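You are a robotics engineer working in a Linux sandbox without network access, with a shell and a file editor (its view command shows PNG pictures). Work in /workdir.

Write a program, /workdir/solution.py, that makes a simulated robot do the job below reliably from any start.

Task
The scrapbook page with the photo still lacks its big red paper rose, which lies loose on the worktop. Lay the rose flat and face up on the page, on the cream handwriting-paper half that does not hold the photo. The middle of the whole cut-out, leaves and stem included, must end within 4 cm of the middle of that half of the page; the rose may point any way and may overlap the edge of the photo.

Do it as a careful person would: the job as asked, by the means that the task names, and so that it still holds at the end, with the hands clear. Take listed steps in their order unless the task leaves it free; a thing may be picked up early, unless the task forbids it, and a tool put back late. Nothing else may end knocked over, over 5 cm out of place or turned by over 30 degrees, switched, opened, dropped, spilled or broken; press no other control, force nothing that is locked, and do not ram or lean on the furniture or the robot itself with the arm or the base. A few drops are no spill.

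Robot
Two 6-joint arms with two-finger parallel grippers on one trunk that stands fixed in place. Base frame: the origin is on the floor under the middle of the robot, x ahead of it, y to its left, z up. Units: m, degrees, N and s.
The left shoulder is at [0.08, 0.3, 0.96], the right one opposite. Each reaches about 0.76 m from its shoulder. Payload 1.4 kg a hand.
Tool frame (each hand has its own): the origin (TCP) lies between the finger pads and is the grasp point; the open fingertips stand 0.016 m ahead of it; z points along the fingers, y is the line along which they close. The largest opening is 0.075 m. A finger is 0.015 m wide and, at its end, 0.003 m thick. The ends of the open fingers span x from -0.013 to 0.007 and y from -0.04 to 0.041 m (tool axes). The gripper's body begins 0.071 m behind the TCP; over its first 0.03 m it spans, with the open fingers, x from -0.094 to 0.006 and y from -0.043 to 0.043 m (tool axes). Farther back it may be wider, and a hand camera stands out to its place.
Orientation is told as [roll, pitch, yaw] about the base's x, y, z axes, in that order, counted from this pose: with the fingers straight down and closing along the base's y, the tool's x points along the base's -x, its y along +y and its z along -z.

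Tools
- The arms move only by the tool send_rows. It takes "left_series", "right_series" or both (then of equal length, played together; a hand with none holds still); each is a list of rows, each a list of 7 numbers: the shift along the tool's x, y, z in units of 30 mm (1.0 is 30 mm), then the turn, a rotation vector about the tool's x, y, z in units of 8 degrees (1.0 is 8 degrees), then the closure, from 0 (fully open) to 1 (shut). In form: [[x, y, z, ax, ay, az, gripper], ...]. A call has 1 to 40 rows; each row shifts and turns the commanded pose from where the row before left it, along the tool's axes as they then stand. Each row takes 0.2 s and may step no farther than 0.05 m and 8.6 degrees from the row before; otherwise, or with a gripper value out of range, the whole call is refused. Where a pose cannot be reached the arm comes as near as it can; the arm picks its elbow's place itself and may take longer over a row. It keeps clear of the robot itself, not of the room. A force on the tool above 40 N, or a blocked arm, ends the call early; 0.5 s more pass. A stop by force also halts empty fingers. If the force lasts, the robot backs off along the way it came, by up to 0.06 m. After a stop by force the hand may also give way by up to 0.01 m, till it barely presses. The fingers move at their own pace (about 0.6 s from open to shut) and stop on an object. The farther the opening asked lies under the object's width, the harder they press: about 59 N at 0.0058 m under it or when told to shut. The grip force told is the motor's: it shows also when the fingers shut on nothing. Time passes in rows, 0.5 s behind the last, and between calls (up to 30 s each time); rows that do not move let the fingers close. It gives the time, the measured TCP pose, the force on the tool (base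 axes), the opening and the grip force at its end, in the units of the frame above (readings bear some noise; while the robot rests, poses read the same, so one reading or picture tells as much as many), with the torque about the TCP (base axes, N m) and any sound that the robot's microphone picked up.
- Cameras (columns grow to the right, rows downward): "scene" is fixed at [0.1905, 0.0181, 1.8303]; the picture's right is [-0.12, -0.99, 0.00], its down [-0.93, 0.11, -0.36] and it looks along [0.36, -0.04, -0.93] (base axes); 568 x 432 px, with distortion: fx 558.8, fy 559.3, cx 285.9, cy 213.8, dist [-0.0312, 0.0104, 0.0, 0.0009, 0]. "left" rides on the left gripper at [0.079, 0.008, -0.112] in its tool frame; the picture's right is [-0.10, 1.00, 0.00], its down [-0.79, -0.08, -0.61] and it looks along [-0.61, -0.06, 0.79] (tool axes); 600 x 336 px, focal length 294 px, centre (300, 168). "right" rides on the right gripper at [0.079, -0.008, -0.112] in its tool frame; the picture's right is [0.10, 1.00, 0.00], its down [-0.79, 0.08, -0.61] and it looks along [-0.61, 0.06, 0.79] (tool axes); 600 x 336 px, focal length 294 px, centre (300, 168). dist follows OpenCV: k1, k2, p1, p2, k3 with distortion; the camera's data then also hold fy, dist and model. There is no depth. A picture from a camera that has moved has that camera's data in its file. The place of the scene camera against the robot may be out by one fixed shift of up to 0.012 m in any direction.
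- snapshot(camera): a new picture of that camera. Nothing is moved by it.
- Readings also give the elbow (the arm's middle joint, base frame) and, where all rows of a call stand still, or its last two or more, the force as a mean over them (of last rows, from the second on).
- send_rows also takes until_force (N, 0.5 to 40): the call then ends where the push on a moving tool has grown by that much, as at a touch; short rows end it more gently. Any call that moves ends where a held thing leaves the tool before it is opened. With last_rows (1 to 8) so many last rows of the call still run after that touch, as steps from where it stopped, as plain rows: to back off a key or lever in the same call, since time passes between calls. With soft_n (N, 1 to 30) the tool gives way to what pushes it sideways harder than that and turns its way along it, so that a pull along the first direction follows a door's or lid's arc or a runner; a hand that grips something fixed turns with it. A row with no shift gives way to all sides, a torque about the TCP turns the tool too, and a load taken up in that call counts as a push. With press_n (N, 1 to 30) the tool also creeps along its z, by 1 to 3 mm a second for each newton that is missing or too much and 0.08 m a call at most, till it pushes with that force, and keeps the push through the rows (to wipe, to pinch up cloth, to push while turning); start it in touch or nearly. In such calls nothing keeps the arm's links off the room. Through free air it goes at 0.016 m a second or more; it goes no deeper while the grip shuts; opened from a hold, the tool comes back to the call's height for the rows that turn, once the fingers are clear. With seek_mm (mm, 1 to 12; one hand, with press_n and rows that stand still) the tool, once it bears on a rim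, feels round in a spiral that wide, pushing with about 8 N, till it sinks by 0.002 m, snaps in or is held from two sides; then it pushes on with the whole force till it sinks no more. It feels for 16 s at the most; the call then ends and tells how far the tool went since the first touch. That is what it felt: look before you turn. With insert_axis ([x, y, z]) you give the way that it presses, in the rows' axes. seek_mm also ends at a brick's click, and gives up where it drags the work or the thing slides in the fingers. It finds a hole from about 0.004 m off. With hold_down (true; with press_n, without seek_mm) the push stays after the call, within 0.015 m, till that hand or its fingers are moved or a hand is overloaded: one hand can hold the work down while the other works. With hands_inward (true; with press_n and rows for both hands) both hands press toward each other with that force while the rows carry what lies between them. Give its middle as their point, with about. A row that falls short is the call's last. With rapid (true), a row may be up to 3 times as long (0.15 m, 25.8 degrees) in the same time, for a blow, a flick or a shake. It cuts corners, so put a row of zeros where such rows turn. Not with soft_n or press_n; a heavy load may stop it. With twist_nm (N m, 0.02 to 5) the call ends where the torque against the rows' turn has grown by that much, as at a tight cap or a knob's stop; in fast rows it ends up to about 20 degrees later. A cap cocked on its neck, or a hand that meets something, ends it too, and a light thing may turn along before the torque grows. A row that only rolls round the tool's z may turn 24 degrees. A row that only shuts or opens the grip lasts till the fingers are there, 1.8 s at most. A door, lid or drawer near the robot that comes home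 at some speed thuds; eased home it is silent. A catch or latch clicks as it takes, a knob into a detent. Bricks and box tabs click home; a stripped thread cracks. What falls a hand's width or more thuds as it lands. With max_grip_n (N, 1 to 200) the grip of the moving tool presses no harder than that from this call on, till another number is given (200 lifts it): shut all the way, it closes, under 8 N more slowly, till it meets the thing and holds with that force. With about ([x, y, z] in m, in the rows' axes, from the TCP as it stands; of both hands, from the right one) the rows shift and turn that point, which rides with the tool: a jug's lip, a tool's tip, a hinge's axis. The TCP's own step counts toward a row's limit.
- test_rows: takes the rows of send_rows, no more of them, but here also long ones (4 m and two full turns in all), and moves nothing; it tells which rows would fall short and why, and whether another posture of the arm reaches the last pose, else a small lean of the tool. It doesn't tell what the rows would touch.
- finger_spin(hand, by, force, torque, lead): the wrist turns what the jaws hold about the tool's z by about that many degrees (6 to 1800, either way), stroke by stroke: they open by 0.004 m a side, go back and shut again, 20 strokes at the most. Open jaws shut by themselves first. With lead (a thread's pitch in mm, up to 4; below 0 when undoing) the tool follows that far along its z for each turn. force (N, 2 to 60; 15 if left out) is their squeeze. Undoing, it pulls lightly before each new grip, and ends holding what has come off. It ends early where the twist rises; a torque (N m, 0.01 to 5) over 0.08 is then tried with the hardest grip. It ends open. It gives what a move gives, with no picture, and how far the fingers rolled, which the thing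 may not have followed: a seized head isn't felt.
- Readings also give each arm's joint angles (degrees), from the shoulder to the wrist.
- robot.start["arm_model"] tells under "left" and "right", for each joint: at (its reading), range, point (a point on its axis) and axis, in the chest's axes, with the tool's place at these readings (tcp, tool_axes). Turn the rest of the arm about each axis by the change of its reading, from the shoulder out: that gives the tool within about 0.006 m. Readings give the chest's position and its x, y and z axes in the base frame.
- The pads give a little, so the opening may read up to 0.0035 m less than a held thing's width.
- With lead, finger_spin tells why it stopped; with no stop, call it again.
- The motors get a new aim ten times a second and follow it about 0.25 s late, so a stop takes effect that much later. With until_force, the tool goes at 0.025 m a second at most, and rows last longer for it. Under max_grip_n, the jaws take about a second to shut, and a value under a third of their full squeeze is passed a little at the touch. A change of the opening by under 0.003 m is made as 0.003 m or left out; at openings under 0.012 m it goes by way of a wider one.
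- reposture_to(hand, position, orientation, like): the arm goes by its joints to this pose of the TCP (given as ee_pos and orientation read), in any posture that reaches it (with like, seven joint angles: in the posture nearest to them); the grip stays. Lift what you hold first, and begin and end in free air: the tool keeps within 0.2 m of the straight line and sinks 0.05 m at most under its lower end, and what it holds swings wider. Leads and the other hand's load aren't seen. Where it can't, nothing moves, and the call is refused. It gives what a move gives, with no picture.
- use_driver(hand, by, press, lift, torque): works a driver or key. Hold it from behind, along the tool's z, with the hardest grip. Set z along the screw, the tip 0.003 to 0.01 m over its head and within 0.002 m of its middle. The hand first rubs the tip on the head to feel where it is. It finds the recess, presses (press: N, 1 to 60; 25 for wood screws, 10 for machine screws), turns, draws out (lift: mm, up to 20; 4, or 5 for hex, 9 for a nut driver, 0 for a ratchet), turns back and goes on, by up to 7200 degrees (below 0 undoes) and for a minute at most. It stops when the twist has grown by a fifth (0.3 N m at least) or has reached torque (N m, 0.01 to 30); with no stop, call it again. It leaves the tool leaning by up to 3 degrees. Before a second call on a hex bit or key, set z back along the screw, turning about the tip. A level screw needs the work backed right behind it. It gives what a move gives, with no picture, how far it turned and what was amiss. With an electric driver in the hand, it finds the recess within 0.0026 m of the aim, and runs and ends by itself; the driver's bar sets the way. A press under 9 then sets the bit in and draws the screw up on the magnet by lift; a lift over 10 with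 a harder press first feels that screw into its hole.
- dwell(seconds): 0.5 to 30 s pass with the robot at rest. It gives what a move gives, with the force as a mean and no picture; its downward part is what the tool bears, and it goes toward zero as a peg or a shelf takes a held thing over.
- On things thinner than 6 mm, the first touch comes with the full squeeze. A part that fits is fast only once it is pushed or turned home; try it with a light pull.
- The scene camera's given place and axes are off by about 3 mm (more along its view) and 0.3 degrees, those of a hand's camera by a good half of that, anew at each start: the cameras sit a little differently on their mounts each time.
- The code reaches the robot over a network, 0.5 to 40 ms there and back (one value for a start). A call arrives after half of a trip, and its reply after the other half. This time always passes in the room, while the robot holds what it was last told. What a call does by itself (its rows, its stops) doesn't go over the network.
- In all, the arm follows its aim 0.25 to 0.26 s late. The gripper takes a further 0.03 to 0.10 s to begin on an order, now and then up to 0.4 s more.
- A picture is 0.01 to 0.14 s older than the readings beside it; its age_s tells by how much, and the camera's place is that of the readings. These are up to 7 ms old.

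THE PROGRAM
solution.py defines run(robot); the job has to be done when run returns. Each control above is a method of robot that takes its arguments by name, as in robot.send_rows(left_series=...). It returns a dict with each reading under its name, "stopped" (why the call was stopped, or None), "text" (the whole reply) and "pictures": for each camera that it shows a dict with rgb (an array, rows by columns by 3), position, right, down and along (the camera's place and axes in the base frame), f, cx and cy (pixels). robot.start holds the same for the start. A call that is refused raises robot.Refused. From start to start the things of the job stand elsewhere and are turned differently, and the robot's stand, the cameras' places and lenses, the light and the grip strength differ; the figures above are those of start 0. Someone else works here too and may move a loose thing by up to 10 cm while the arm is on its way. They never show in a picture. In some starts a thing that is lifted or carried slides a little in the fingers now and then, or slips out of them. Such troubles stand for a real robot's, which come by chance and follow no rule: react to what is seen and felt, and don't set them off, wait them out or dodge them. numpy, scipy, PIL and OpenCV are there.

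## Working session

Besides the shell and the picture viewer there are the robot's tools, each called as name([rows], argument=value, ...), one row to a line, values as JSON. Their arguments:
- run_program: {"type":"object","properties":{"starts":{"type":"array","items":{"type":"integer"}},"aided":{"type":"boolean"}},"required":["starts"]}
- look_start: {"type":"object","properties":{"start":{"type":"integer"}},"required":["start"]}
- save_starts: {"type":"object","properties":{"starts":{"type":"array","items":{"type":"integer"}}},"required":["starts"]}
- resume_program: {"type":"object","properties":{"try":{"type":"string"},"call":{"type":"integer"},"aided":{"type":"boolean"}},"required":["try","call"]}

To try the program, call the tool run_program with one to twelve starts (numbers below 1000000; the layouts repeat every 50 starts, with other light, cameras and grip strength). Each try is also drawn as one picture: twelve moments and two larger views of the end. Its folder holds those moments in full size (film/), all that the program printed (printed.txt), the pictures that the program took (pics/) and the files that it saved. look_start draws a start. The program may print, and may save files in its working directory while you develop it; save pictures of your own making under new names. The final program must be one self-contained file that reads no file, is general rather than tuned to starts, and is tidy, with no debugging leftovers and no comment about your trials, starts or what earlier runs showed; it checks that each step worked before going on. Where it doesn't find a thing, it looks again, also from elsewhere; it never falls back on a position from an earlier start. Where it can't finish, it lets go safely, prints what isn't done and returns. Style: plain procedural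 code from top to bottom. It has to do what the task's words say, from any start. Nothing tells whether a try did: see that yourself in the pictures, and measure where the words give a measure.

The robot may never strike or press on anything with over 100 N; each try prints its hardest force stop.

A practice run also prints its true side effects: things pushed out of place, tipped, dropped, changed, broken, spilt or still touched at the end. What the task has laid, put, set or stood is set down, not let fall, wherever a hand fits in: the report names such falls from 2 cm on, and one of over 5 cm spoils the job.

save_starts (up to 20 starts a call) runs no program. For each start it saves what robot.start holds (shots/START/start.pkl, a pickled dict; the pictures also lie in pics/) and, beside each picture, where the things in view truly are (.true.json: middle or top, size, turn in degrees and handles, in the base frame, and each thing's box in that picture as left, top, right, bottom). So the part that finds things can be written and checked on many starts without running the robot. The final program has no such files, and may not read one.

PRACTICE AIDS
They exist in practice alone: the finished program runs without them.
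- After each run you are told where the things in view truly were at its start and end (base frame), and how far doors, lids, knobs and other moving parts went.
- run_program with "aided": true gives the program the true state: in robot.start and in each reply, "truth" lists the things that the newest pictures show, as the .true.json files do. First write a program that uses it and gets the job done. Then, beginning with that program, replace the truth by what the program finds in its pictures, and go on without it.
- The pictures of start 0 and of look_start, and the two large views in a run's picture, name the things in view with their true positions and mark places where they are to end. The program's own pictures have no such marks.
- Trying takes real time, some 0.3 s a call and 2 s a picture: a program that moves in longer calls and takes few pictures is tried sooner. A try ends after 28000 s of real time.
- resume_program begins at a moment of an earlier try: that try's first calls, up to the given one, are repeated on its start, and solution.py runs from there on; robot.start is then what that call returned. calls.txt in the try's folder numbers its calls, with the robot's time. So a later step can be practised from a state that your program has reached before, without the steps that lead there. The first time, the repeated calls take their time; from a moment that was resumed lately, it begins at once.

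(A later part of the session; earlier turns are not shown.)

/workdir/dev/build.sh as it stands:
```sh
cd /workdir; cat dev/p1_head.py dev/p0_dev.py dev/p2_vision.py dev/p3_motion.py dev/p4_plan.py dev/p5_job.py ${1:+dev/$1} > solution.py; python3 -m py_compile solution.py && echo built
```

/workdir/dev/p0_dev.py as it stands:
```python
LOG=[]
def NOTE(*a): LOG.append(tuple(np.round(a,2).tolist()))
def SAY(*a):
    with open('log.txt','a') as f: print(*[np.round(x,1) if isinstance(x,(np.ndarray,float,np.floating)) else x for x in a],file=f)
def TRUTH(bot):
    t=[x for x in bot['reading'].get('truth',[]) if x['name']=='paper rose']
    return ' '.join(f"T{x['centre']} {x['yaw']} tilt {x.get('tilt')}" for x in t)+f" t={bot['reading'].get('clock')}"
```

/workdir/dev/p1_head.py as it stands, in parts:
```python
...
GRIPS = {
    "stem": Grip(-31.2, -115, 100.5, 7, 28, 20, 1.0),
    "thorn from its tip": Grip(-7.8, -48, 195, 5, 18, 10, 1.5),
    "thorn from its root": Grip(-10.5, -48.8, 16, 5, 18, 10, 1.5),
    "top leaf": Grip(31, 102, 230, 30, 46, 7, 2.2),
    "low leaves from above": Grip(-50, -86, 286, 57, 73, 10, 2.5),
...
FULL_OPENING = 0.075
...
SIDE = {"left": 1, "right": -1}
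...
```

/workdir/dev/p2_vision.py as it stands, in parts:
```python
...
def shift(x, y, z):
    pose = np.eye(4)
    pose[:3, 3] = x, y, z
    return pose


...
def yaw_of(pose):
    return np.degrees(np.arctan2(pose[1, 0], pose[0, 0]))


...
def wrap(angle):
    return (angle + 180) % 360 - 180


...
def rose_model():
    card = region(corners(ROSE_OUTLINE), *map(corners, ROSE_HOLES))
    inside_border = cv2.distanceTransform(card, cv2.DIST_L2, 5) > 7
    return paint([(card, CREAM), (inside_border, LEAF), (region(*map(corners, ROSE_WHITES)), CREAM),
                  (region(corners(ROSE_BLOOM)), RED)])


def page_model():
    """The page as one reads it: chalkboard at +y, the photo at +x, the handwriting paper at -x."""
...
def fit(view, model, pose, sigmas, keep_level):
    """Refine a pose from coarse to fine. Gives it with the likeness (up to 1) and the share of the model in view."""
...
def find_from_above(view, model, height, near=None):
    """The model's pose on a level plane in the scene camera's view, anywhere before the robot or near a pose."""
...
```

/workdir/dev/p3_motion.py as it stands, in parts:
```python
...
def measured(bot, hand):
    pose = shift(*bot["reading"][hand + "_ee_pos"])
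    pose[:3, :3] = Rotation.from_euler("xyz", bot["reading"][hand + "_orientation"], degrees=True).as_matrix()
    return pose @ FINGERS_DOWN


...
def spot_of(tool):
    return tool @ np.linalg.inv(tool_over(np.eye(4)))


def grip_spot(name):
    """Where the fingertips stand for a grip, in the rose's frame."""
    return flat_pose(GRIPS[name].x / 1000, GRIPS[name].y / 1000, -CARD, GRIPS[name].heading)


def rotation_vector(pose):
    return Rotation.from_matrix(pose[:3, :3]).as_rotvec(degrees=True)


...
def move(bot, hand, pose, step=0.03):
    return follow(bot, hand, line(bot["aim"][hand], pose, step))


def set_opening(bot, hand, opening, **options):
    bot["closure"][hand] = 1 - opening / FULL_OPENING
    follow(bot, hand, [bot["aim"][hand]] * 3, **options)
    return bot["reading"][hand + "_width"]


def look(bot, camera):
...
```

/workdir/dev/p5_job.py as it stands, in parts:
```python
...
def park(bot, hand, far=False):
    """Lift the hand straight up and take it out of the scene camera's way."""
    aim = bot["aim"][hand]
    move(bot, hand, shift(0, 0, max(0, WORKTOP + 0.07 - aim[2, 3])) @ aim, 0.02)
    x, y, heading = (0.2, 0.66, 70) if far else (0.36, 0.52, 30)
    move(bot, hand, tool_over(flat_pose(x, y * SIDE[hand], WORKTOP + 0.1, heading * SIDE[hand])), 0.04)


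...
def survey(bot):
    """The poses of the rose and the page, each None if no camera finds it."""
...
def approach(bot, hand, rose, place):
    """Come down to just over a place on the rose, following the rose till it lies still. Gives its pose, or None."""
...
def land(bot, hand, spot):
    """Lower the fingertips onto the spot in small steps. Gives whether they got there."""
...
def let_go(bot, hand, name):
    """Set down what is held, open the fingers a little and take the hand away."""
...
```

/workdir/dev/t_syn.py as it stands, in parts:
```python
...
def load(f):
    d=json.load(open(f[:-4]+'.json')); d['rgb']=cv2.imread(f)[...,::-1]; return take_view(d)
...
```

run_program(starts=[1,2,22], aided=true)

```text
start 1: the program ran to its end; ended at 179 s after 146 calls; force stops 0; side effects: none; picture: runs/015_start1/film.png
truly, at the start (base frame, m): paper rose middle [0.566, -0.35, 0.903], turned 95.0 degrees; scrapbook page middle [0.57, 0.05, 0.9], turned -90.0 degrees; park photo middle [0.522, 0.008, 0.901], turned -90.0 degrees; top middle drawer unit drawer middle [0.627, 0.05, 0.779], slid to 0.0 (shut 0.0, open 0.475); top right drawer unit drawer middle [0.627, -0.55, 0.779], slid to 0.0 (shut 0.0, open 0.475)
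truly, at the end (base frame, m): paper rose middle [0.532, -0.312, 0.903], turned 91.0 degrees; scrapbook page middle [0.57, 0.05, 0.9], turned -90.0 degrees; top right drawer unit drawer middle [0.627, -0.55, 0.779], slid to 0.0 (shut 0.0, open 0.475); top left drawer unit drawer middle [0.627, 0.65, 0.779], slid to 0.0 (shut 0.0, open 0.475)
truly, parts that move: top middle drawer unit drawer slides from 0 (shut) to 475 (open) mm: 0 at the start, 0 to 0 on the way, 0 at the end; top right drawer unit drawer slides from 0 (shut) to 475 (open) mm: 0 at the start, 0 to 0 on the way, 0 at the end; top left drawer unit drawer slides from 0 (shut) to 475 (open) mm: 0 at the start, 0 to 0 on the way, 0 at the end; second right drawer unit drawer slides from 0 (shut) to 475 (open) mm: 0 at the start, 0 to 0 on the way, 0 at the end; border punch lever turns from 0 (shut) to 14 (open) degrees: -0 at the start, -0 to -0 on the way, -0 at the end
A move ended early: stopped in row 9 (right hand): the held thing left the tool; the commanded pose is now the measured one
A move ended early: stopped in row 6 (right hand): the held thing left the tool; the commanded pose is now the measured one
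A move ended early: stopped in row 5 (right hand): the held thing left the tool; the commanded pose is now the measured one

start 2: the program ran to its end; ended at 189 s after 163 calls; force stops 0; side effects: none; picture: runs/015_start2/film.png
truly, at the start (base frame, m): paper rose middle [0.539, -0.241, 0.903], turned -16.0 degrees; scrapbook page middle [0.57, 0.1, 0.9], turned -90.0 degrees; park photo middle [0.522, 0.058, 0.901], turned -90.0 degrees; foam square middle [0.683, 0.369, 0.901], turned -90.0 degrees; foam square middle [0.683, 0.381, 0.901], turned -90.0 degrees; foam square middle [0.683, 0.393, 0.901], turned -90.0 degrees; foam square middle [0.695, 0.331, 0.901], turned -90.0 degrees; foam square middle [0.683, 0.406, 0.901], turned -90.0 degrees; foam square middle [0.695, 0.344, 0.901], turned -90.0 degrees; top middle drawer unit drawer middle [0.627, 0.1, 0.779], slid to 0.0 (shut 0.0, open 0.475); top right drawer unit drawer middle [0.627, -0.5, 0.779], slid to 0.0 (shut 0.0, open 0.475); foam square middle [0.695, 0.356, 0.901], turned -90.0 degrees; foam square middle [0.695, 0.369, 0.901], turned -90.0 degrees; foam square middle [0.695, 0.381, 0.901], turned -90.0 degrees; foam square middle [0.695, 0.393, 0.901], turned -90.0 degrees; foam square middle [0.708, 0.307, 0.901], turned -90.0 degrees
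truly, at the end (base frame, m): paper rose middle [0.521, -0.284, 0.903], turned -29.0 degrees; scrapbook page middle [0.57, 0.1, 0.9], turned -90.0 degrees; top right drawer unit drawer middle [0.627, -0.5, 0.779], slid to 0.0 (shut 0.0, open 0.475); foam square middle [0.683, 0.406, 0.901], turned -90.0 degrees; foam square middle [0.683, 0.393, 0.901], turned -90.0 degrees; foam square middle [0.683, 0.381, 0.901], turned -90.0 degrees; foam square middle [0.695, 0.406, 0.901], turned -90.0 degrees; foam square middle [0.683, 0.369, 0.901], turned -90.0 degrees; foam square middle [0.695, 0.393, 0.901], turned -90.0 degrees; foam square middle [0.695, 0.381, 0.901], turned -90.0 degrees; foam square middle [0.708, 0.406, 0.901], turned -90.0 degrees; foam square middle [0.695, 0.369, 0.901], turned -90.0 degrees; foam square middle [0.708, 0.393, 0.901], turned -90.0 degrees; foam square middle [0.695, 0.356, 0.901], turned -90.0 degrees; foam square middle [0.708, 0.381, 0.901], turned -90.0 degrees; foam square middle [0.695, 0.344, 0.901], turned -90.0 degrees
truly, parts that move: top middle drawer unit drawer slides from 0 (shut) to 475 (open) mm: 0 at the start, 0 to 0 on the way, 0 at the end; top right drawer unit drawer slides from 0 (shut) to 475 (open) mm: 0 at the start, 0 to 0 on the way, 0 at the end; second right drawer unit drawer slides from 0 (shut) to 475 (open) mm: 0 at the start, 0 to 0 on the way, 0 at the end
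A move ended early: stopped in row 5 (right hand): the held thing left the tool; the commanded pose is now the measured one
A move ended early: stopped in row 4 (right hand): the held thing left the tool; the commanded pose is now the measured one
A move ended early: out of reach

start 22: the program ran to its end; ended at 206 s after 171 calls; force stops 0; side effects: none; picture: runs/015_start22/film.png
truly, at the start (base frame, m): paper rose middle [0.58, -0.26, 0.903], turned 52.0 degrees; scrapbook page middle [0.57, 0.1, 0.9], turned -90.0 degrees; park photo middle [0.522, 0.058, 0.901], turned -90.0 degrees; foam square middle [0.683, 0.369, 0.901], turned -90.0 degrees; foam square middle [0.683, 0.381, 0.901], turned -90.0 degrees; foam square middle [0.683, 0.393, 0.901], turned -90.0 degrees; foam square middle [0.695, 0.331, 0.901], turned -90.0 degrees; foam square middle [0.683, 0.406, 0.901], turned -90.0 degrees; foam square middle [0.695, 0.344, 0.901], turned -90.0 degrees; top middle drawer unit drawer middle [0.627, 0.1, 0.779], slid to 0.0 (shut 0.0, open 0.475); foam square middle [0.695, 0.356, 0.901], turned -90.0 degrees; foam square middle [0.695, 0.369, 0.901], turned -90.0 degrees; top right drawer unit drawer middle [0.627, -0.5, 0.779], slid to 0.0 (shut 0.0, open 0.475); foam square middle [0.695, 0.381, 0.901], turned -90.0 degrees; foam square middle [0.695, 0.393, 0.901], turned -90.0 degrees; foam square middle [0.708, 0.307, 0.901], turned -90.0 degrees
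truly, at the end (base frame, m): paper rose middle [0.527, -0.283, 0.903], turned 25.0 degrees; scrapbook page middle [0.57, 0.1, 0.9], turned -90.0 degrees; foam square middle [0.683, 0.406, 0.901], turned -90.0 degrees; foam square middle [0.683, 0.393, 0.901], turned -90.0 degrees; top right drawer unit drawer middle [0.627, -0.5, 0.779], slid to 0.0 (shut 0.0, open 0.475); foam square middle [0.683, 0.381, 0.901], turned -90.0 degrees; foam square middle [0.695, 0.406, 0.901], turned -90.0 degrees; foam square middle [0.683, 0.369, 0.901], turned -90.0 degrees; foam square middle [0.695, 0.393, 0.901], turned -90.0 degrees; foam square middle [0.695, 0.381, 0.901], turned -90.0 degrees; foam square middle [0.708, 0.406, 0.901], turned -90.0 degrees; foam square middle [0.695, 0.369, 0.901], turned -90.0 degrees; foam square middle [0.708, 0.393, 0.901], turned -90.0 degrees; foam square middle [0.695, 0.356, 0.901], turned -90.0 degrees; foam square middle [0.708, 0.381, 0.901], turned -90.0 degrees; foam square middle [0.695, 0.344, 0.901], turned -90.0 degrees
truly, parts that move: top middle drawer unit drawer slides from 0 (shut) to 475 (open) mm: 0 at the start, 0 to 0 on the way, 0 at the end; top right drawer unit drawer slides from 0 (shut) to 475 (open) mm: 0 at the start, 0 to 0 on the way, 0 at the end; second right drawer unit drawer slides from 0 (shut) to 475 (open) mm: 0 at the start, 0 to 0 on the way, 0 at the end
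A move ended early: stopped in row 6 (right hand): the held thing left the tool; the commanded pose is now the measured one
A move ended early: stopped in row 2 (right hand): the held thing left the tool; the commanded pose is now the measured one
A move ended early: stopped in row 4 (right hand): the held thing left the tool; the commanded pose is now the measured one
```

```bash
cd /workdir; for s in 1 2 22; do echo "=== $s"; grep -E "DO|land|closed|RESULT|after|!!!|not seen" runs/015_start$s/log.txt | sed -E 's/land \[[^]]*\] \.\. \[[^]]*\] \[[^]]*\]/land/' | cut -c1-170; done
```

```text
=== 1
DO sepal 2.3 margin 105.3
   land [5.4, -0.7, 4.3, -10.7] [7.1, -0.4, 3.8, -13.2] [3.1, -0.6, 4.5]
   closed 0.0 [8.1 0.3 4.6]
RESULT sepal False False 0.0
   after T[0.566, -0.35, 0.903] 95.0 tilt 0 t=31.3 target [ 533.5 -316.2] 60.0
DO low leaves from above 21.3 margin 11.8
   land [-1.0, -1.3, -0.1, 6.3] [-0.8, -1.5, 0.0, 3.8] [8.3, -2.6, 2.8]
   closed 0.0 [-0.2 -0.8  5.9]
RESULT low leaves from above False False 0.0
   after T[0.566, -0.35, 0.903] 95.0 tilt 0 t=54.8 target [ 533.5 -316.2] 95.0
DO top leaf -34.7 margin 89.6
   land [0.5, 0.3, 0.4, -4.5] [0.6, 0.5, -0.1, -7.0] [-1.8, 0.9, 4.1]
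   closed 30.2 [0.6 1.6 0. ]
!!! stopped stopped in row 9 (right hand): the held thing left the tool; the commanded pose is now the measured one [] [-8.0, 1.5, 0.0, 124.0, 13.2, 91.5, 1.1] 20
RESULT top leaf True False 4.2
   after T[0.557, -0.348, 0.903] 103.0 tilt 0 t=79.3 target [ 533.5 -316.2] 160.0
DO thorn from its tip -61.4 margin 16.7
   land [-0.3, 0.1, 0.6, 5.2] [-0.1, 0.1, 0.4, 2.7] [8.7, 2.2, 3.5]
   closed 3.9 [-0.6  0.9  0.5]
!!! stopped stopped in row 6 (right hand): the held thing left the tool; the commanded pose is now the measured one [] [3.6, 41.7, 0.0, 66.6, 42.5, 120.2, 41.3] 26
RESULT thorn from its tip True False 0.3
   after T[0.557, -0.348, 0.903] 103.0 tilt 0 t=99.7 target [ 533.5 -316.2] -170.0
DO thorn from its tip -61.4 margin 16.7
   land [-0.3, 0.8, 2.1, 7.0] [-0.3, 0.8, 2.0, 4.5] [8.8, 2.7, 1.2]
   closed 0.0 [-0.7  0.2  6.1]
RESULT thorn from its tip False False 0.0
   after T[0.557, -0.348, 0.903] 103.0 tilt 0 t=116.8 target [ 533.5 -316.2] 140.0
DO thorn from its tip -61.4 margin 16.7
   land [-0.7, 0.4, 1.1, 6.2] [-0.8, 0.5, 1.0, 3.7] [6.9, 1.3, 2.5]
   closed 3.6 [-0.7  1.1  1.1]
!!! stopped stopped in row 5 (right hand): the held thing left the tool; the commanded pose is now the measured one [] [4.1, 43.3, 0.0, 63.7, 45.8, 122.2, 45.0] 21
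RESULT thorn from its tip True False 0.0
   after T[0.557, -0.348, 0.903] 103.0 tilt 0 t=136.1 target [ 533.5 -316.2] 170.0
DO thorn from its tip -61.4 margin 16.7
   land [-0.7, -0.2, 1.0, 7.5] [-0.4, 0.2, 0.5, 5.0] [9.7, 2.3, 3.1]
   closed 0.0 [-3.5  2.6  5. ]
RESULT thorn from its tip False False 0.0
   after T[0.557, -0.348, 0.903] 103.0 tilt 0 t=153.6 target [ 533.5 -316.2] 130.0
DO top leaf -26.4 margin 78.9
   land [0.5, 0.2, 0.1, -6.6] [0.5, 0.2, -0.0, -9.1] [0.0, 0.7, 5.5]
   closed 30.0 [0.8 1.4 0.2]
RESULT top leaf True True 30.2
   after T[0.532, -0.312, 0.903] 91.0 tilt 0 t=179.1 target [ 533.5 -316.2] 90.0
=== 2
DO thorn from its root 0.4 margin 101.1
   land [5.1, 0.3, 3.2, -10.7] [6.7, 0.1, 3.2, -13.2] [0.5, -0.4, 5.0]
   closed 0.0 [ 5.4 -0.7 -0.2]
RESULT thorn from its root False False 0.0
   after T[0.539, -0.241, 0.903] -16.0 tilt 0 t=29.3 target [ 525.4 -285.2] 20.0
DO thorn from its root 0.4 margin 101.1
   land [0.5, -0.8, -0.1, -5.7] [2.3, -1.3, -0.2, -8.2] [0.0, -1.3, 2.2]
   closed 3.4 [ 2.3 -1.2 -0.1]
RESULT thorn from its root True True 3.4
   after T[0.518, -0.281, 0.903] -27.0 tilt 0 t=54.6 target [ 525.4 -285.2] -30.0
DO thorn from its root -10.9 margin 87.8
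   land [7.4, 1.2, 3.2, -10.1] [7.9, 1.8, 2.9, -12.6] [3.2, 0.0, 6.1]
   closed 0.5 [ 5.9  3.1 -0.2]
RESULT thorn from its root False False 0.5
   after T[0.518, -0.281, 0.903] -27.0 tilt 0 t=75.2 target [ 525.4 -285.2] 10.0
DO left leaves 11.1 margin 62.0
   land [1.4, -0.4, -0.7, -6.1] [1.6, -0.5, -1.0, -8.6] [1.2, -0.7, 4.8]
   closed 53.5 [ 1.7 -2.5 -0.7]
RESULT left leaves True True 53.5
   after T[0.518, -0.281, 0.903] -27.0 tilt 0 t=101.3 target [ 525.4 -285.2] -30.0
DO thorn from its root -10.9 margin 87.8
   land [1.2, -0.4, -0.8, -8.8] [3.9, -0.9, -0.6, -11.3] [2.4, -1.4, 3.7]
   closed 0.0 [ 4.8 -0.  -0.1]
RESULT thorn from its root False False 0.0
   after T[0.518, -0.281, 0.903] -27.0 tilt 0 t=120.2 target [ 525.4 -285.2] -70.0
DO low leaves from below 79.1 margin 31.5
   land [-0.4, -0.4, 0.6, -5.6] [-0.0, -0.7, 0.3, -8.1] [1.4, -2.8, 3.7]
   closed 55.9 [-0.  -1.1  0.4]
!!! stopped stopped in row 5 (right hand): the held thing left the tool; the commanded pose is now the measured one [] [-14.3, 16.7, 0.0, 101.8, 54.8, 50.6, -75.1] 25
RESULT low leaves from below True False 26.9
   after T[0.518, -0.281, 0.903] -27.0 tilt 0 t=150.6 target [ 525.4 -285.2] -110.0
DO low leaves from below 79.1 margin 31.5
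   land [-0.4, 0.6, 0.5, -5.3] [-0.4, 0.5, 0.4, -7.8] [0.1, -0.4, 3.9]
   closed 55.7 [ 1.  -1.3  0.5]
!!! stopped stopped in row 4 (right hand): the held thing left the tool; the commanded pose is now the measured one [] [-14.2, 16.9, 0.0, 101.7, 54.2, 50.4, -74.8] 33
RESULT low leaves from below True False 35.5
   after T[0.521, -0.284, 0.903] -29.0 tilt 0 t=180.0 target [ 525.4 -285.2] -140.0
DO thorn from its tip 165.7 margin -111.6
!!! stopped None ['right hand out of reach, approached as far as the arm can: row 15 (row 15: joint 4 at its end (1 is at the shoulder); short by 0.006 m and 5.0 degrees)
RESULT thorn from its tip False False 18.2
   after T[0.521, -0.284, 0.903] -29.0 tilt 0 t=188.7 target [ 525.4 -285.2] 150.0
=== 22
DO low leaves from above -21.9 margin 72.5
   not seen True [(0.11, 0.39), (0.68, 0.14), (0.03, 0.55), (0.12, 0.53), (0.15, 0.44)] T[0.549, -0.188, 0.903] 52.0 tilt 0 t=15.5
   land [1.7, 0.4, -0.5, -5.5] [2.1, 0.2, -1.3, -8.0] [1.1, 0.5, 2.0]
   closed 56.0 [ 2.3  0.4 -1.6]
!!! stopped stopped in row 6 (right hand): the held thing left the tool; the commanded pose is now the measured one [] [-2.1, 33.9, 0.0, 81.1, 27.4, 93.0, 1.7] 9
RESULT low leaves from above True False 33.2
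   after T[0.55, -0.188, 0.903] 51.0 tilt 0 t=45.7 target [ 522.9 -279.8] 80.0
DO sepal -41.6 margin 59.4
   land [1.7, 1.7, 3.8, -10.9] [2.1, 1.9, 3.7, -13.4] [5.5, 4.3, 7.7]
   closed 0.0 [3.4 0.2 3.9]
RESULT sepal False False 0.0
   after T[0.55, -0.188, 0.903] 51.0 tilt 0 t=67.0 target [ 522.9 -279.8] 50.0
DO low leaves from above -22.6 margin 97.0
   land [1.1, 0.1, -2.0, -10.9] [1.3, 0.2, -2.0, -13.4] [-0.3, 0.5, 2.8]
   closed 56.2 [ 1.4  0.7 -2. ]
!!! stopped stopped in row 2 (right hand): the held thing left the tool; the commanded pose is now the measured one [] [6.8, 34.7, 0.0, 79.4, 31.2, 109.4, 21.7] 2
RESULT low leaves from above True False 29.8
   after T[0.55, -0.188, 0.903] 51.0 tilt 0 t=95.3 target [ 522.9 -279.8] 80.0
DO sepal -41.6 margin 59.4
   land [1.6, 1.1, 3.7, -10.8] [2.0, 1.1, 3.8, -13.3] [7.6, 5.2, 5.2]
   closed 0.0 [ 2.9 -1.   3.7]
RESULT sepal False False 0.0
   after T[0.55, -0.188, 0.903] 51.0 tilt 0 t=116.8 target [ 522.9 -279.8] 100.0
DO low leaves from above -22.6 margin 97.0
   land [1.2, 0.8, -1.9, -11.0] [1.5, 0.4, -2.0, -13.5] [3.0, 1.5, 4.7]
   closed 56.2 [ 1.5  0.6 -1.9]
!!! stopped stopped in row 4 (right hand): the held thing left the tool; the commanded pose is now the measured one [] [1.0, 30.0, 0.0, 87.3, 28.3, 108.8, 21.3] 8
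RESULT low leaves from above True False 27.6
   after T[0.55, -0.188, 0.903] 51.0 tilt 0 t=146.4 target [ 522.9 -279.8] 40.0
DO thorn from its root 67.4 margin 37.8
   land [0.5, 0.3, 1.8, -3.0] [1.2, -0.8, 2.0, -5.5] [0.8, -1.0, 2.3]
   closed 4.0 [1.  0.6 0.8]
RESULT thorn from its root True True 4.0
   after T[0.522, -0.284, 0.903] -2.0 tilt 0 t=177.7 target [ 522.9 -279.8] 0.0
DO thorn from its root 14.4 margin 102.8
   land [1.8, -0.5, -0.8, -7.1] [1.9, -0.5, -0.9, -9.6] [0.8, -1.4, 4.2]
   closed 4.0 [ 2.   0.3 -0.6]
RESULT thorn from its root True True 4.0
   after T[0.527, -0.283, 0.903] 25.0 tilt 0 t=206.1 target [ 522.9 -279.8] 30.0
```

```bash
cd /workdir; python3 -c "
import json
t=json.load(open('shots/22/pics/000_scene.true.json'))
print([x for x in t['things'] if 'rose' in x['name'] or 'page' in x['name']])"; grep -E "DO|low|high|land" runs/015_start1/log.txt | sed -n 5,8p | cut -c1-250;  grep -E "DO|low|high|land" runs/015_start1/log.txt | sed -n 13,20p | cut -c1-250
cat > dev/ex6.py <<'EOF'
LA,TT,TR,LL,LB,TL='low leaves from above','thorn from its tip','thorn from its root','left leaves','low leaves from below','top leaf'
def state(bot,hand,tag,rose,place):
    D=np.linalg.inv(rose@place)@spot_of(measured(bot,hand)); A=np.linalg.inv(rose@place)@spot_of(bot['aim'][hand])
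    LOG.clear(); v=look(bot,hand); r,l,s=fit(v,bot['rose'],rose,(3,2,1.3,1.3),False)
    E=np.linalg.inv(r@place)@spot_of(measured(bot,hand))
    SAY('   ',tag,'w',bot['reading'][hand+'_width']*1000,'aim',A[:3,3]*1000,'read',D[:3,3]*1000,rotation_vector(D),'cam',E[:3,3]*1000,rotation_vector(E),round(l,2),TRUTH(bot))
def run(robot):
    bot = {"robot": robot, "reading": robot.start, "closure": dict.fromkeys(SIDE, 0.0),
           "rose": rose_model(), "page": page_model()}
    bot["aim"] = {hand: measured(bot, hand) for hand in SIDE}
    hand='right'; park(bot,hand); park(bot,'left')
    rose,page=survey(bot)
    PL={52:[(LA,10),(LA,20),(LA,5)],-16:[(TR,10),(TR,10),(LL,10)]}
    for name,force in PL[min(PL,key=lambda k:abs(wrap(k-yaw_of(rose))))]:
        SAY('DO',name,force,yaw_of(rose@grip_spot(name)))
        place=grip_spot(name)
        bot["closure"][hand] = 1 - GRIPS[name].opening / 1000 / FULL_OPENING
        r=approach(bot,hand,rose,place)
        state(bot,hand,'hover',r,place)
        land(bot,hand,r@place)
        state(bot,hand,'landed',r,place)
        set_opening(bot, hand, 0, max_grip_n=force)
        state(bot,hand,'closed',r,place)
        for i in range(5):
            move(bot,hand,shift(0,0,0.004)@bot['aim'][hand])
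            state(bot,hand,'up',r,place)
        let_go(bot,hand,name)
        rose=find_from_above(look(bot,'scene'),bot['rose'],0.904)
EOF
sh dev/build.sh ex6.py
```

```text
[{'name': 'paper rose', 'centre': [0.58, -0.26, 0.903], 'size': [0.189, 0.258, 0.005], 'yaw': 52.0, 'tilt': 0, 'foot_top_z': [0.9, 0.905], 'box': [311, 85, 405, 187]}, {'name': 'scrapbook page', 'centre': [0.57, 0.1, 0.9], 'size': [0.305, 0.302, 0.001], 'yaw': -90.0, 'tilt': 0, 'foot_top_z': [0.9, 0.901], 'box': [117, 125, 311, 315]}]
DO low leaves from above 21.3 margin 11.8
   high chg 5.5 tip [-100.    -0.2   65.4] tilt [-0.7  0.7] [(0.67, 0.81)] T[0.566, -0.35, 0.903] 95.0 tilt 0 t=34.9
   low chg 4.4 tip [ 0.8 -3.6 19.9] tilt [-0.4  1.5] [(0.38, 0.37), (0.57, 0.38), (0.57, 0.38), (0.08, 0.94), (0.57, 0.38)] T[0.566, -0.35, 0.903] 95.0 tilt 0 t=37.6
   land [0.8, -3.6, 19.9, 12.8] .. [0.8, -3.6, 19.9, 12.8] [-1.0, -2.1, 2.6, 8.8] [-1.0, -1.3, -0.1, 6.3] [-0.8, -1.5, 0.0, 3.8] [8.3, -2.6, 2.8]
   land [1.4, 0.6, 21.6, 16.5] .. [0.7, -0.2, 5.6, 0.5] [0.5, -0.1, 3.7, -2.0] [0.5, 0.3, 0.4, -4.5] [0.6, 0.5, -0.1, -7.0] [-1.8, 0.9, 4.1]
DO thorn from its tip -61.4 margin 16.7
   high chg 7.9 tip [-55.6   5.7  61.4] tilt [-0.5 -1.1] [(0.74, 0.72)] T[0.557, -0.348, 0.903] 103.0 tilt 0 t=83.4
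   low chg 1.2 tip [-0.5  0.5 13.1] tilt [-0.6 -1.1] [(0.63, 0.6)] T[0.557, -0.348, 0.903] 103.0 tilt 0 t=85.5
   land [-0.5, 0.5, 13.1, 16.7] .. [-0.1, -0.1, 5.2, 10.2] [-0.1, 0.5, 4.0, 7.7] [-0.3, 0.1, 0.6, 5.2] [-0.1, 0.1, 0.4, 2.7] [8.7, 2.2, 3.5]
DO thorn from its tip -61.4 margin 16.7
   high chg 8.4 tip [-57.2   4.2  62.4] tilt [-0.5 -1.1] [(0.74, 0.72)] T[0.557, -0.348, 0.903] 103.0 tilt 0 t=103.5
   low chg 1.8 tip [-1.1  1.2 16.3] tilt [-0.6 -0.9] [(0.65, 0.61)] T[0.557, -0.348, 0.903] 103.0 tilt 0 t=105.8
built
```

run_program(starts=[2,22], aided=true)

```text
start 2: the program ran to its end; ended at 99 s after 114 calls; force stops 0; side effects: none; picture: runs/016_start2/film.png
truly, at the start (base frame, m): paper rose middle [0.539, -0.241, 0.903], turned -16.0 degrees; scrapbook page middle [0.57, 0.1, 0.9], turned -90.0 degrees; park photo middle [0.522, 0.058, 0.901], turned -90.0 degrees; foam square middle [0.683, 0.369, 0.901], turned -90.0 degrees; foam square middle [0.683, 0.381, 0.901], turned -90.0 degrees; foam square middle [0.683, 0.393, 0.901], turned -90.0 degrees; foam square middle [0.695, 0.331, 0.901], turned -90.0 degrees; foam square middle [0.683, 0.406, 0.901], turned -90.0 degrees; foam square middle [0.695, 0.344, 0.901], turned -90.0 degrees; top middle drawer unit drawer middle [0.627, 0.1, 0.779], slid to 0.0 (shut 0.0, open 0.475); top right drawer unit drawer middle [0.627, -0.5, 0.779], slid to 0.0 (shut 0.0, open 0.475); foam square middle [0.695, 0.356, 0.901], turned -90.0 degrees; foam square middle [0.695, 0.369, 0.901], turned -90.0 degrees; foam square middle [0.695, 0.381, 0.901], turned -90.0 degrees; foam square middle [0.695, 0.393, 0.901], turned -90.0 degrees; foam square middle [0.708, 0.307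, 0.901], turned -90.0 degrees
truly, at the end (base frame, m): paper rose middle [0.602, -0.233, 0.903], turned -17.0 degrees; scrapbook page middle [0.57, 0.1, 0.9], turned -90.0 degrees; top right drawer unit drawer middle [0.627, -0.5, 0.779], slid to 0.0 (shut 0.0, open 0.475); foam square middle [0.683, 0.406, 0.901], turned -90.0 degrees; foam square middle [0.683, 0.393, 0.901], turned -90.0 degrees; foam square middle [0.683, 0.381, 0.901], turned -90.0 degrees; foam square middle [0.695, 0.406, 0.901], turned -90.0 degrees; foam square middle [0.683, 0.369, 0.901], turned -90.0 degrees; foam square middle [0.695, 0.393, 0.901], turned -90.0 degrees; foam square middle [0.695, 0.381, 0.901], turned -90.0 degrees; foam square middle [0.708, 0.406, 0.901], turned -90.0 degrees; foam square middle [0.695, 0.369, 0.901], turned -90.0 degrees; foam square middle [0.708, 0.393, 0.901], turned -90.0 degrees; foam square middle [0.695, 0.356, 0.901], turned -90.0 degrees; foam square middle [0.708, 0.381, 0.901], turned -90.0 degrees; foam square middle [0.695, 0.344, 0.901], turned -90.0 degrees
truly, parts that move: top middle drawer unit drawer slides from 0 (shut) to 475 (open) mm: 0 at the start, 0 to 0 on the way, 0 at the end; top right drawer unit drawer slides from 0 (shut) to 475 (open) mm: 0 at the start, 0 to 0 on the way, 0 at the end; second right drawer unit drawer slides from 0 (shut) to 475 (open) mm: 0 at the start, 0 to 0 on the way, 0 at the end

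start 22: the program ran to its end; ended at 101 s after 105 calls; force stops 0; side effects: none; picture: runs/016_start22/film.png
truly, at the start (base frame, m): paper rose middle [0.58, -0.26, 0.903], turned 52.0 degrees; scrapbook page middle [0.57, 0.1, 0.9], turned -90.0 degrees; park photo middle [0.522, 0.058, 0.901], turned -90.0 degrees; foam square middle [0.683, 0.369, 0.901], turned -90.0 degrees; foam square middle [0.683, 0.381, 0.901], turned -90.0 degrees; foam square middle [0.683, 0.393, 0.901], turned -90.0 degrees; foam square middle [0.695, 0.331, 0.901], turned -90.0 degrees; foam square middle [0.683, 0.406, 0.901], turned -90.0 degrees; foam square middle [0.695, 0.344, 0.901], turned -90.0 degrees; top middle drawer unit drawer middle [0.627, 0.1, 0.779], slid to 0.0 (shut 0.0, open 0.475); foam square middle [0.695, 0.356, 0.901], turned -90.0 degrees; foam square middle [0.695, 0.369, 0.901], turned -90.0 degrees; top right drawer unit drawer middle [0.627, -0.5, 0.779], slid to 0.0 (shut 0.0, open 0.475); foam square middle [0.695, 0.381, 0.901], turned -90.0 degrees; foam square middle [0.695, 0.393, 0.901], turned -90.0 degrees; foam square middle [0.708, 0.307, 0.901], turned -90.0 degrees
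truly, at the end (base frame, m): paper rose middle [0.58, -0.261, 0.903], turned 53.0 degrees; scrapbook page middle [0.57, 0.1, 0.9], turned -90.0 degrees; foam square middle [0.683, 0.406, 0.901], turned -90.0 degrees; foam square middle [0.683, 0.393, 0.901], turned -90.0 degrees; top right drawer unit drawer middle [0.627, -0.5, 0.779], slid to 0.0 (shut 0.0, open 0.475); foam square middle [0.683, 0.381, 0.901], turned -90.0 degrees; foam square middle [0.695, 0.406, 0.901], turned -90.0 degrees; foam square middle [0.683, 0.369, 0.901], turned -90.0 degrees; foam square middle [0.695, 0.393, 0.901], turned -90.0 degrees; foam square middle [0.695, 0.381, 0.901], turned -90.0 degrees; foam square middle [0.708, 0.406, 0.901], turned -90.0 degrees; foam square middle [0.695, 0.369, 0.901], turned -90.0 degrees; foam square middle [0.708, 0.393, 0.901], turned -90.0 degrees; foam square middle [0.695, 0.356, 0.901], turned -90.0 degrees; foam square middle [0.708, 0.381, 0.901], turned -90.0 degrees; foam square middle [0.695, 0.344, 0.901], turned -90.0 degrees
truly, parts that move: top middle drawer unit drawer slides from 0 (shut) to 475 (open) mm: 0 at the start, 0 to 0 on the way, 0 at the end; top right drawer unit drawer slides from 0 (shut) to 475 (open) mm: 0 at the start, 0 to 0 on the way, 0 at the end; second right drawer unit drawer slides from 0 (shut) to 475 (open) mm: 0 at the start, 0 to 0 on the way, 0 at the end
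A move ended early: stopped in row 1 (right hand): the held thing left the tool; the commanded pose is now the measured one
A move ended early: stopped in row 1 (right hand): the held thing left the tool; the commanded pose is now the measured one
A move ended early: stopped in row 1 (right hand): the held thing left the tool; the commanded pose is now the measured one
```

```bash
cd /workdir; for s in 2 22; do echo "=== $s"; grep -vE "high|low chg|set down|survey" runs/016_start$s/log.txt | sed -E 's/land \[[^]]*\] \.\. \[[^]]*\] \[[^]]*\]/land/; s/ +/ /g; s/t=.*//' | cut -c1-190; done; ls runs/016_start22/pics | head -40
```

```text
=== 2
DO thorn from its root 10 0.4
 hover w 18.5 aim [-0.6 0.6 14.2] read [-4.8 -1.3 16.4] [-0.2 0.7 0. ] cam [-4.7 -1.3 16.4] [-0.2 0.7 -0. ] 0.7 T[0.603, -0.233, 0.903] -16.0 tilt 0 
 land [5.6, 1.7, 2.8, -10.3] [6.1, 1.7, 2.7, -12.8] [2.2, -0.9, 4.0]
 landed w 18.5 aim [ 0.4 1.6 -9.8] read [6.1 1.8 2.9] [-0.1 -1.5 0.2] cam [6.1 2.4 3.2] [-0.1 -1.6 0. ] 0.7 T[0.603, -0.233, 0.903] -16.0 tilt 0 
 closed w 0.0 aim [ 0.4 1.6 -9.8] read [5.1 2.5 1. ] [ 0.3 -1.3 0.3] cam [5. 4.2 1.3] [ 0.3 -1.4 0.3] 0.7 T[0.603, -0.233, 0.903] -16.0 tilt 0 
 up w 0.0 aim [ 0.3 1.8 -5.8] read [ 2. 2.9 -0.7] [ 0.3 -0.6 0.3] cam [ 1.8 3.7 -0.5] [ 0.2 -0.6 0.2] 0.7 T[0.603, -0.233, 0.903] -16.0 tilt 0 
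 up w 0.0 aim [ 0.2 1.9 -1.8] read [1. 2.6 0.7] [ 0.2 -0.2 0.3] cam [0.7 4.3 0.6] [ 0.2 -0.2 0.3] 0.7 T[0.603, -0.233, 0.903] -16.0 tilt 0 
 up w 0.0 aim [0.1 2.1 2.2] read [-0.2 2.2 1.4] [0.2 0.2 0.3] cam [-0.4 3.6 1.5] [0.2 0.2 0.3] 0.7 T[0.603, -0.233, 0.903] -16.0 tilt 0 
 up w 0.0 aim [0. 2.2 6.1] read [0.2 2.1 4.3] [0.2 0.3 0.2] cam [0. 4.1 4.2] [0.2 0.3 0.3] 0.7 T[0.603, -0.233, 0.903] -16.0 tilt 0 
 up w 0.0 aim [-0.1 2.4 10.1] read [-1.1 2.6 6.3] [0.2 0.6 0.2] cam [-1. 4.1 6. ] [0.2 0.6 0.2] 0.7 T[0.603, -0.233, 0.903] -16.0 tilt 0 
DO thorn from its root 10 -0.4
 hover w 18.0 aim [-1.5 -0.4 14.7] read [-6.3 -2. 15.9] [-0.1 0.5 -0. ] cam [-5.5 -2.1 16.1] [-0.1 0.4 0. ] 0.7 T[0.603, -0.233, 0.903] -16.0 tilt 0 
 land [6.6, -0.2, 3.1, -10.8] [7.4, 0.3, 2.9, -13.3] [3.8, 0.0, 4.9]
 landed w 18.0 aim [ 1.2 1.2 -10.3] read [ 7.4 -0. 3.1] [ 0.1 -2. 0.1] cam [8.2 0.7 3.4] [ 0. -2.2 0. ] 0.7 T[0.603, -0.233, 0.903] -16.0 tilt 0 
 closed w 0.0 aim [ 1.2 1.2 -10.3] read [ 5.8 1.6 -0.7] [ 0.4 -1.4 0.3] cam [ 6.7 3.5 -0.6] [ 0.4 -1.6 0.3] 0.7 T[0.603, -0.233, 0.903] -16.0 tilt 0 
 up w 0.0 aim [ 1.1 1.4 -6.3] read [ 5.8 2.1 -0.5] [ 0.4 -1.4 0.3] cam [ 6.7 3.6 -0.6] [ 0.4 -1.6 0.3] 0.7 T[0.603, -0.233, 0.903] -16.0 tilt 0 
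 up w 0.0 aim [ 1. 1.5 -2.3] read [ 4.5 1.9 -0.4] [ 0.4 -0.9 0.4] cam [ 5.6 3.5 -0.6] [ 0.5 -1.1 0.4] 0.7 T[0.603, -0.233, 0.903] -16.0 tilt 0 
 up w 0.0 aim [0.9 1.6 1.7] read [2.7 1.8 0.8] [ 0.4 -0.4 0.3] cam [3.7 3.3 0.4] [ 0.4 -0.5 0.4] 0.7 T[0.603, -0.233, 0.903] -16.0 tilt 0 
 up w 0.0 aim [0.8 1.8 5.7] read [1.6 1.8 2.3] [ 0.4 -0.1 0.3] cam [2.6 3.7 2. ] [ 0.4 -0.2 0.4] 0.7 T[0.603, -0.233, 0.903] -16.0 tilt 0 
 up w 0.0 aim [0.7 1.9 9.7] read [-0.3 1.7 3.9] [0.3 0.6 0.3] cam [0.5 3.6 3.3] [0.4 0.5 0.4] 0.7 T[0.603, -0.233, 0.903] -16.0 tilt 0 
DO left leaves 10 21.6
 hover w 69.8 aim [-0.6 1.4 15.6] read [-5.7 1.8 14.8] [0.3 0.3 0.4] cam [-5. 2. 14.9] [0.3 0.3 0.4] 0.8 T[0.603, -0.233, 0.903] -16.0 tilt 0 
 land [1.3, -0.3, -0.7, -7.9] [1.4, -0.2, -0.8, -10.4] [-0.3, -0.6, 5.4]
 landed w 69.8 aim [ 1.5 0.4 -7.4] read [ 1.3 -0.4 -0.7] [-0.1 -0.6 0.4] cam [ 2.5 0.9 -1. ] [-0.2 -0.8 0.5] 0.8 T[0.603, -0.233, 0.903] -16.0 tilt 0 
 closed w 52.8 aim [ 1.5 0.4 -7.4] read [ 2.5 -1.4 -0.4] [-0.4 -0.9 0.2] cam [ 3.4 -0.6 -0.6] [-0.4 -1. -0. ] 0.8 T[0.603, -0.233, 0.903] -16.0 tilt 0 
 up w 52.8 aim [ 1.4 0.5 -3.4] read [ 2.4 -1.7 -0.2] [-0.4 -0.9 0.2] cam [ 3.5 -0.5 -0.6] [-0.4 -1. 0. ] 0.8 T[0.603, -0.233, 0.903] -16.0 tilt 0 
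 up w 52.8 aim [1.3 0.7 0.6] read [ 2. -2.7 -0.1] [-0.4 -0.8 0.1] cam [ 3.6 -0.9 -0.6] [-0.5 -0.9 -0. ] 0.8 T[0.603, -0.233, 0.903] -16.0 tilt 0 
 up w 52.8 aim [1.2 0.9 4.6] read [-0.1 -1. 0.7] [-0.1 -0.1 0.2] cam [ 3.4 -0.6 -0.3] [-0.5 -0.3 0.3] 0.7 T[0.601, -0.233, 0.903] -17.0 tilt 1 
 up w 52.8 aim [1.1 1.1 8.6] read [ 0.2 -0.1 4.3] [0. 0.2 0.2] cam [ 3.5 -0.6 -0.4] [-0.6 -0.3 0.3] 0.8 T[0.601, -0.233, 0.906] -17.0 tilt 1 
 up w 52.8 aim [ 1.1 1.2 12.6] read [-0.5 -0. 6.4] [0.2 0.6 0.2] cam [ 3.2 -0.7 -0.3] [-0.6 -0.2 0.2] 0.8 T[0.6, -0.233, 0.907] -17.0 tilt 1 
=== 22
DO low leaves from above 10 -21.9
 hover w 75.0 aim [-0.2 0.9 10.2] read [-0.6 1.1 13.4] [-0.5 -1.3 -0.7] cam [-0.7 1.5 13.7] [-0.5 -1.3 -0.6] 0.6 T[0.58, -0.26, 0.903] 52.0 tilt 0 
 land [0.7, 1.0, -1.9, -11.8] [1.2, 0.7, -2.2, -14.3] [2.5, 0.2, 4.7]
 landed w 75.0 aim [ -0.2 -0.2 -11.4] read [ 1.2 0.7 -2. ] [-0.4 -1.7 -0.7] cam [ 0.6 0.3 -1.2] [-0.6 -1.4 -0.5] 0.5 T[0.58, -0.26, 0.903] 52.0 tilt 0 
 closed w 55.6 aim [ -0.2 -0.2 -11.4] read [ 1.5 0.7 -2.1] [-0.2 -1.7 -0.7] cam [-0.6 0. -1.3] [-0.4 -1.5 -1.3] 0.5 T[0.58, -0.261, 0.903] 53.0 tilt 0 
 up w 55.6 aim [-0.5 -0.4 -7.4] read [ 1.4 0.9 -1.7] [-0.2 -1.7 -0.7] cam [-0.7 0.1 -1.2] [-0.4 -1.4 -1.3] 0.5 T[0.58, -0.261, 0.903] 53.0 tilt 0 
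!!! stopped stopped in row 1 (right hand): the held thing left the tool; the commanded pose is now the measured one [] [-1.9, 41.2, 0.0, 68.8, 33.7, 103.8, 13.9] 1
 up w 34.0 aim [0.7 2. 1.7] read [0.7 2. 1.7] [-0.1 -1.6 -0.5] cam [-1.3 0.9 1.9] [-0.3 -1.4 -1.2] 0.5 T[0.58, -0.261, 0.903] 53.0 tilt 0 
 up w 19.2 aim [0.5 1.9 5.7] read [0.6 1.7 1.7] [-0.1 -1.5 -0.5] cam [-1.5 0.6 1.9] [-0.4 -1.2 -1.2] 0.5 T[0.58, -0.261, 0.903] 53.0 tilt 0 
 up w 0.0 aim [0.3 1.7 9.6] read [-0.9 1.7 5.8] [-0.3 -1.2 -0.4] cam [-2.7 0.5 5.8] [-0.4 -1.1 -1.4] 0.5 T[0.58, -0.261, 0.903] 53.0 tilt 0 
 up w 0.0 aim [ 0.1 1.5 13.6] read [-1.3 1.6 6.2] [-0.3 -0.9 -0.4] cam [-3.5 0.5 6.2] [-0.5 -0.8 -1.4] 0.5 T[0.58, -0.261, 0.903] 53.0 tilt 0 
DO low leaves from above 20 -21.1
 hover w 73.2 aim [ 0.1 0.9 10.5] read [-1.3 1.8 13.4] [-0.2 -1.3 -0.7] cam [-1.3 1.8 13.4] [-0.3 -1.3 -0.8] 0.6 T[0.58, -0.261, 0.903] 53.0 tilt 0 
 land [1.1, 0.0, -1.6, -11.5] [1.3, -0.1, -1.7, -14.0] [1.5, 0.9, 3.1]
 landed w 73.2 aim [ 0. -1.2 -11. ] read [ 1.3 -0.1 -1.5] [-0.2 -1.6 -0.5] cam [ 0.9 -0.6 -1.2] [-0.4 -1.4 -0.4] 0.5 T[0.58, -0.261, 0.903] 53.0 tilt 0 
 closed w 56.0 aim [ 0. -1.2 -11. ] read [ 1.4 0.5 -1.4] [-0. -1.6 -0.4] cam [ 1.4 0.2 -1.4] [-0.2 -1.5 -0.3] 0.5 T[0.58, -0.261, 0.903] 53.0 tilt 0 
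 up w 55.8 aim [-0.2 -1.4 -7. ] read [ 1.5 0.5 -1.2] [-0. -1.6 -0.4] cam [ 1.5 0.3 -1.3] [-0.2 -1.5 -0.3] 0.5 T[0.58, -0.261, 0.903] 53.0 tilt 0 
!!! stopped stopped in row 1 (right hand): the held thing left the tool; the commanded pose is now the measured one [] [-2.3, 41.5, 0.0, 68.4, 33.5, 102.9, 12.8] 1
 up w 37.6 aim [1.4 0.1 1.8] read [1.4 0.1 1.8] [-0.1 -1.6 -0.3] cam [ 1. -0.4 1.7] [-0.4 -1.6 -0.4] 0.5 T[0.58, -0.261, 0.903] 53.0 tilt 0 
 up w 19.8 aim [ 1.2 -0.1 5.8] read [1.6 1.4 2.1] [-0. -1.6 -0.2] cam [ 1.7 -0.2 2. ] [-0.4 -1.4 -0.4] 0.5 T[0.58, -0.261, 0.903] 53.0 tilt 0 
 up w 0.0 aim [ 1. -0.2 9.8] read [-0.7 1.8 3.7] [-0.1 -1.2 -0.1] cam [-0.6 -0.1 3. ] [-0.3 -1.2 -0.4] 0.5 T[0.58, -0.261, 0.903] 53.0 tilt 0 
 up w 0.0 aim [ 0.8 -0.4 13.7] read [-0.5 0.2 5.1] [-0.1 -1. -0.2] cam [-0.8 -0.4 4.1] [-0.3 -1.1 -0.6] 0.5 T[0.58, -0.261, 0.903] 53.0 tilt 0 
DO low leaves from above 5 -21.1
 hover w 73.4 aim [ 0.2 1.4 10.5] read [-0.8 4.1 14.7] [-0.3 -1.3 -0.6] cam [-0.8 4. 14.6] [-0.3 -1.3 -0.6] 0.6 T[0.58, -0.261, 0.903] 53.0 tilt 0 
 land [0.9, -1.1, -1.7, -9.0] [1.2, -0.9, -2.1, -11.5] [-0.8, 1.0, 3.2]
 landed w 73.2 aim [-0.1 -2.4 -8.5] read [ 1.2 -1. -1.8] [-0.4 -1.6 -0.9] cam [ 0.7 -2. -1.5] [-0.7 -1.4 -0.9] 0.5 T[0.58, -0.261, 0.903] 53.0 tilt 0 
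 closed w 56.2 aim [-0.1 -2.4 -8.5] read [ 1.2 0.6 -1.5] [-0. -1.7 -0.4] cam [ 1.2 0.2 -1.1] [-0.2 -1.5 -0.4] 0.5 T[0.58, -0.261, 0.903] 53.0 tilt 0 
 up w 56.2 aim [-0.3 -2.5 -4.5] read [ 1.1 0.8 -1.4] [-0. -1.7 -0.4] cam [ 1.3 0.2 -1.3] [-0.2 -1.5 -0.4] 0.5 T[0.58, -0.261, 0.903] 53.0 tilt 0 
 up w 56.0 aim [-0.5 -2.7 -0.5] read [ 1.2 0.6 -0.7] [-0. -1.6 -0.4] cam [ 1.2 -0.1 -0.9] [-0.2 -1.5 -0.4] 0.5 T[0.58, -0.261, 0.903] 53.0 tilt 0 
!!! stopped stopped in row 1 (right hand): the held thing left the tool; the commanded pose is now the measured one [] [-2.2, 41.5, 0.0, 67.9, 34.7, 103.0, 12.9] 1
 up w 43.2 aim [-1.1 0.8 3. ] read [-1.1 0.8 3. ] [-0.1 -1. -0.3] cam [-1.3 -0.4 2.7] [-0.4 -0.9 -0.5] 0.5 T[0.58, -0.261, 0.903] 53.0 tilt 0 
 up w 28.4 aim [-1.3 0.6 7. ] read [-2.3 0.1 2.2] [-0.2 -0.6 -0.2] cam [-2.8 -1.7 2.3] [-0.6 -0.4 -0.5] 0.5 T[0.58, -0.261, 0.903] 53.0 tilt 0 
 up w 13.2 aim [-1.6 0.5 11. ] read [-2.2 1. 5.7] [-0.3 -0.7 -0.1] cam [-2.1 -1. 5.8] [-0.6 -0.7 -0.8] 0.5 T[0.58, -0.261, 0.903] 53.0 tilt 0 
000_left.json
000_left.png
000_right.json
000_right.png
000_scene.json
000_scene.png
006_scene.json
006_scene.png
008_right.json
008_right.png
011_right.json
011_right.png
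012_right.json
012_right.png
023_right.json
023_right.png
026_right.json
026_right.png
028_right.json
028_right.png
030_right.json
030_right.png
032_right.json
032_right.png
035_right.json
035_right.png
037_right.json
037_right.png
042_scene.json
042_scene.png
044_right.json
044_right.png
047_right.json
047_right.png
048_right.json
048_right.png
059_right.json
059_right.png
062_right.json
062_right.png
```

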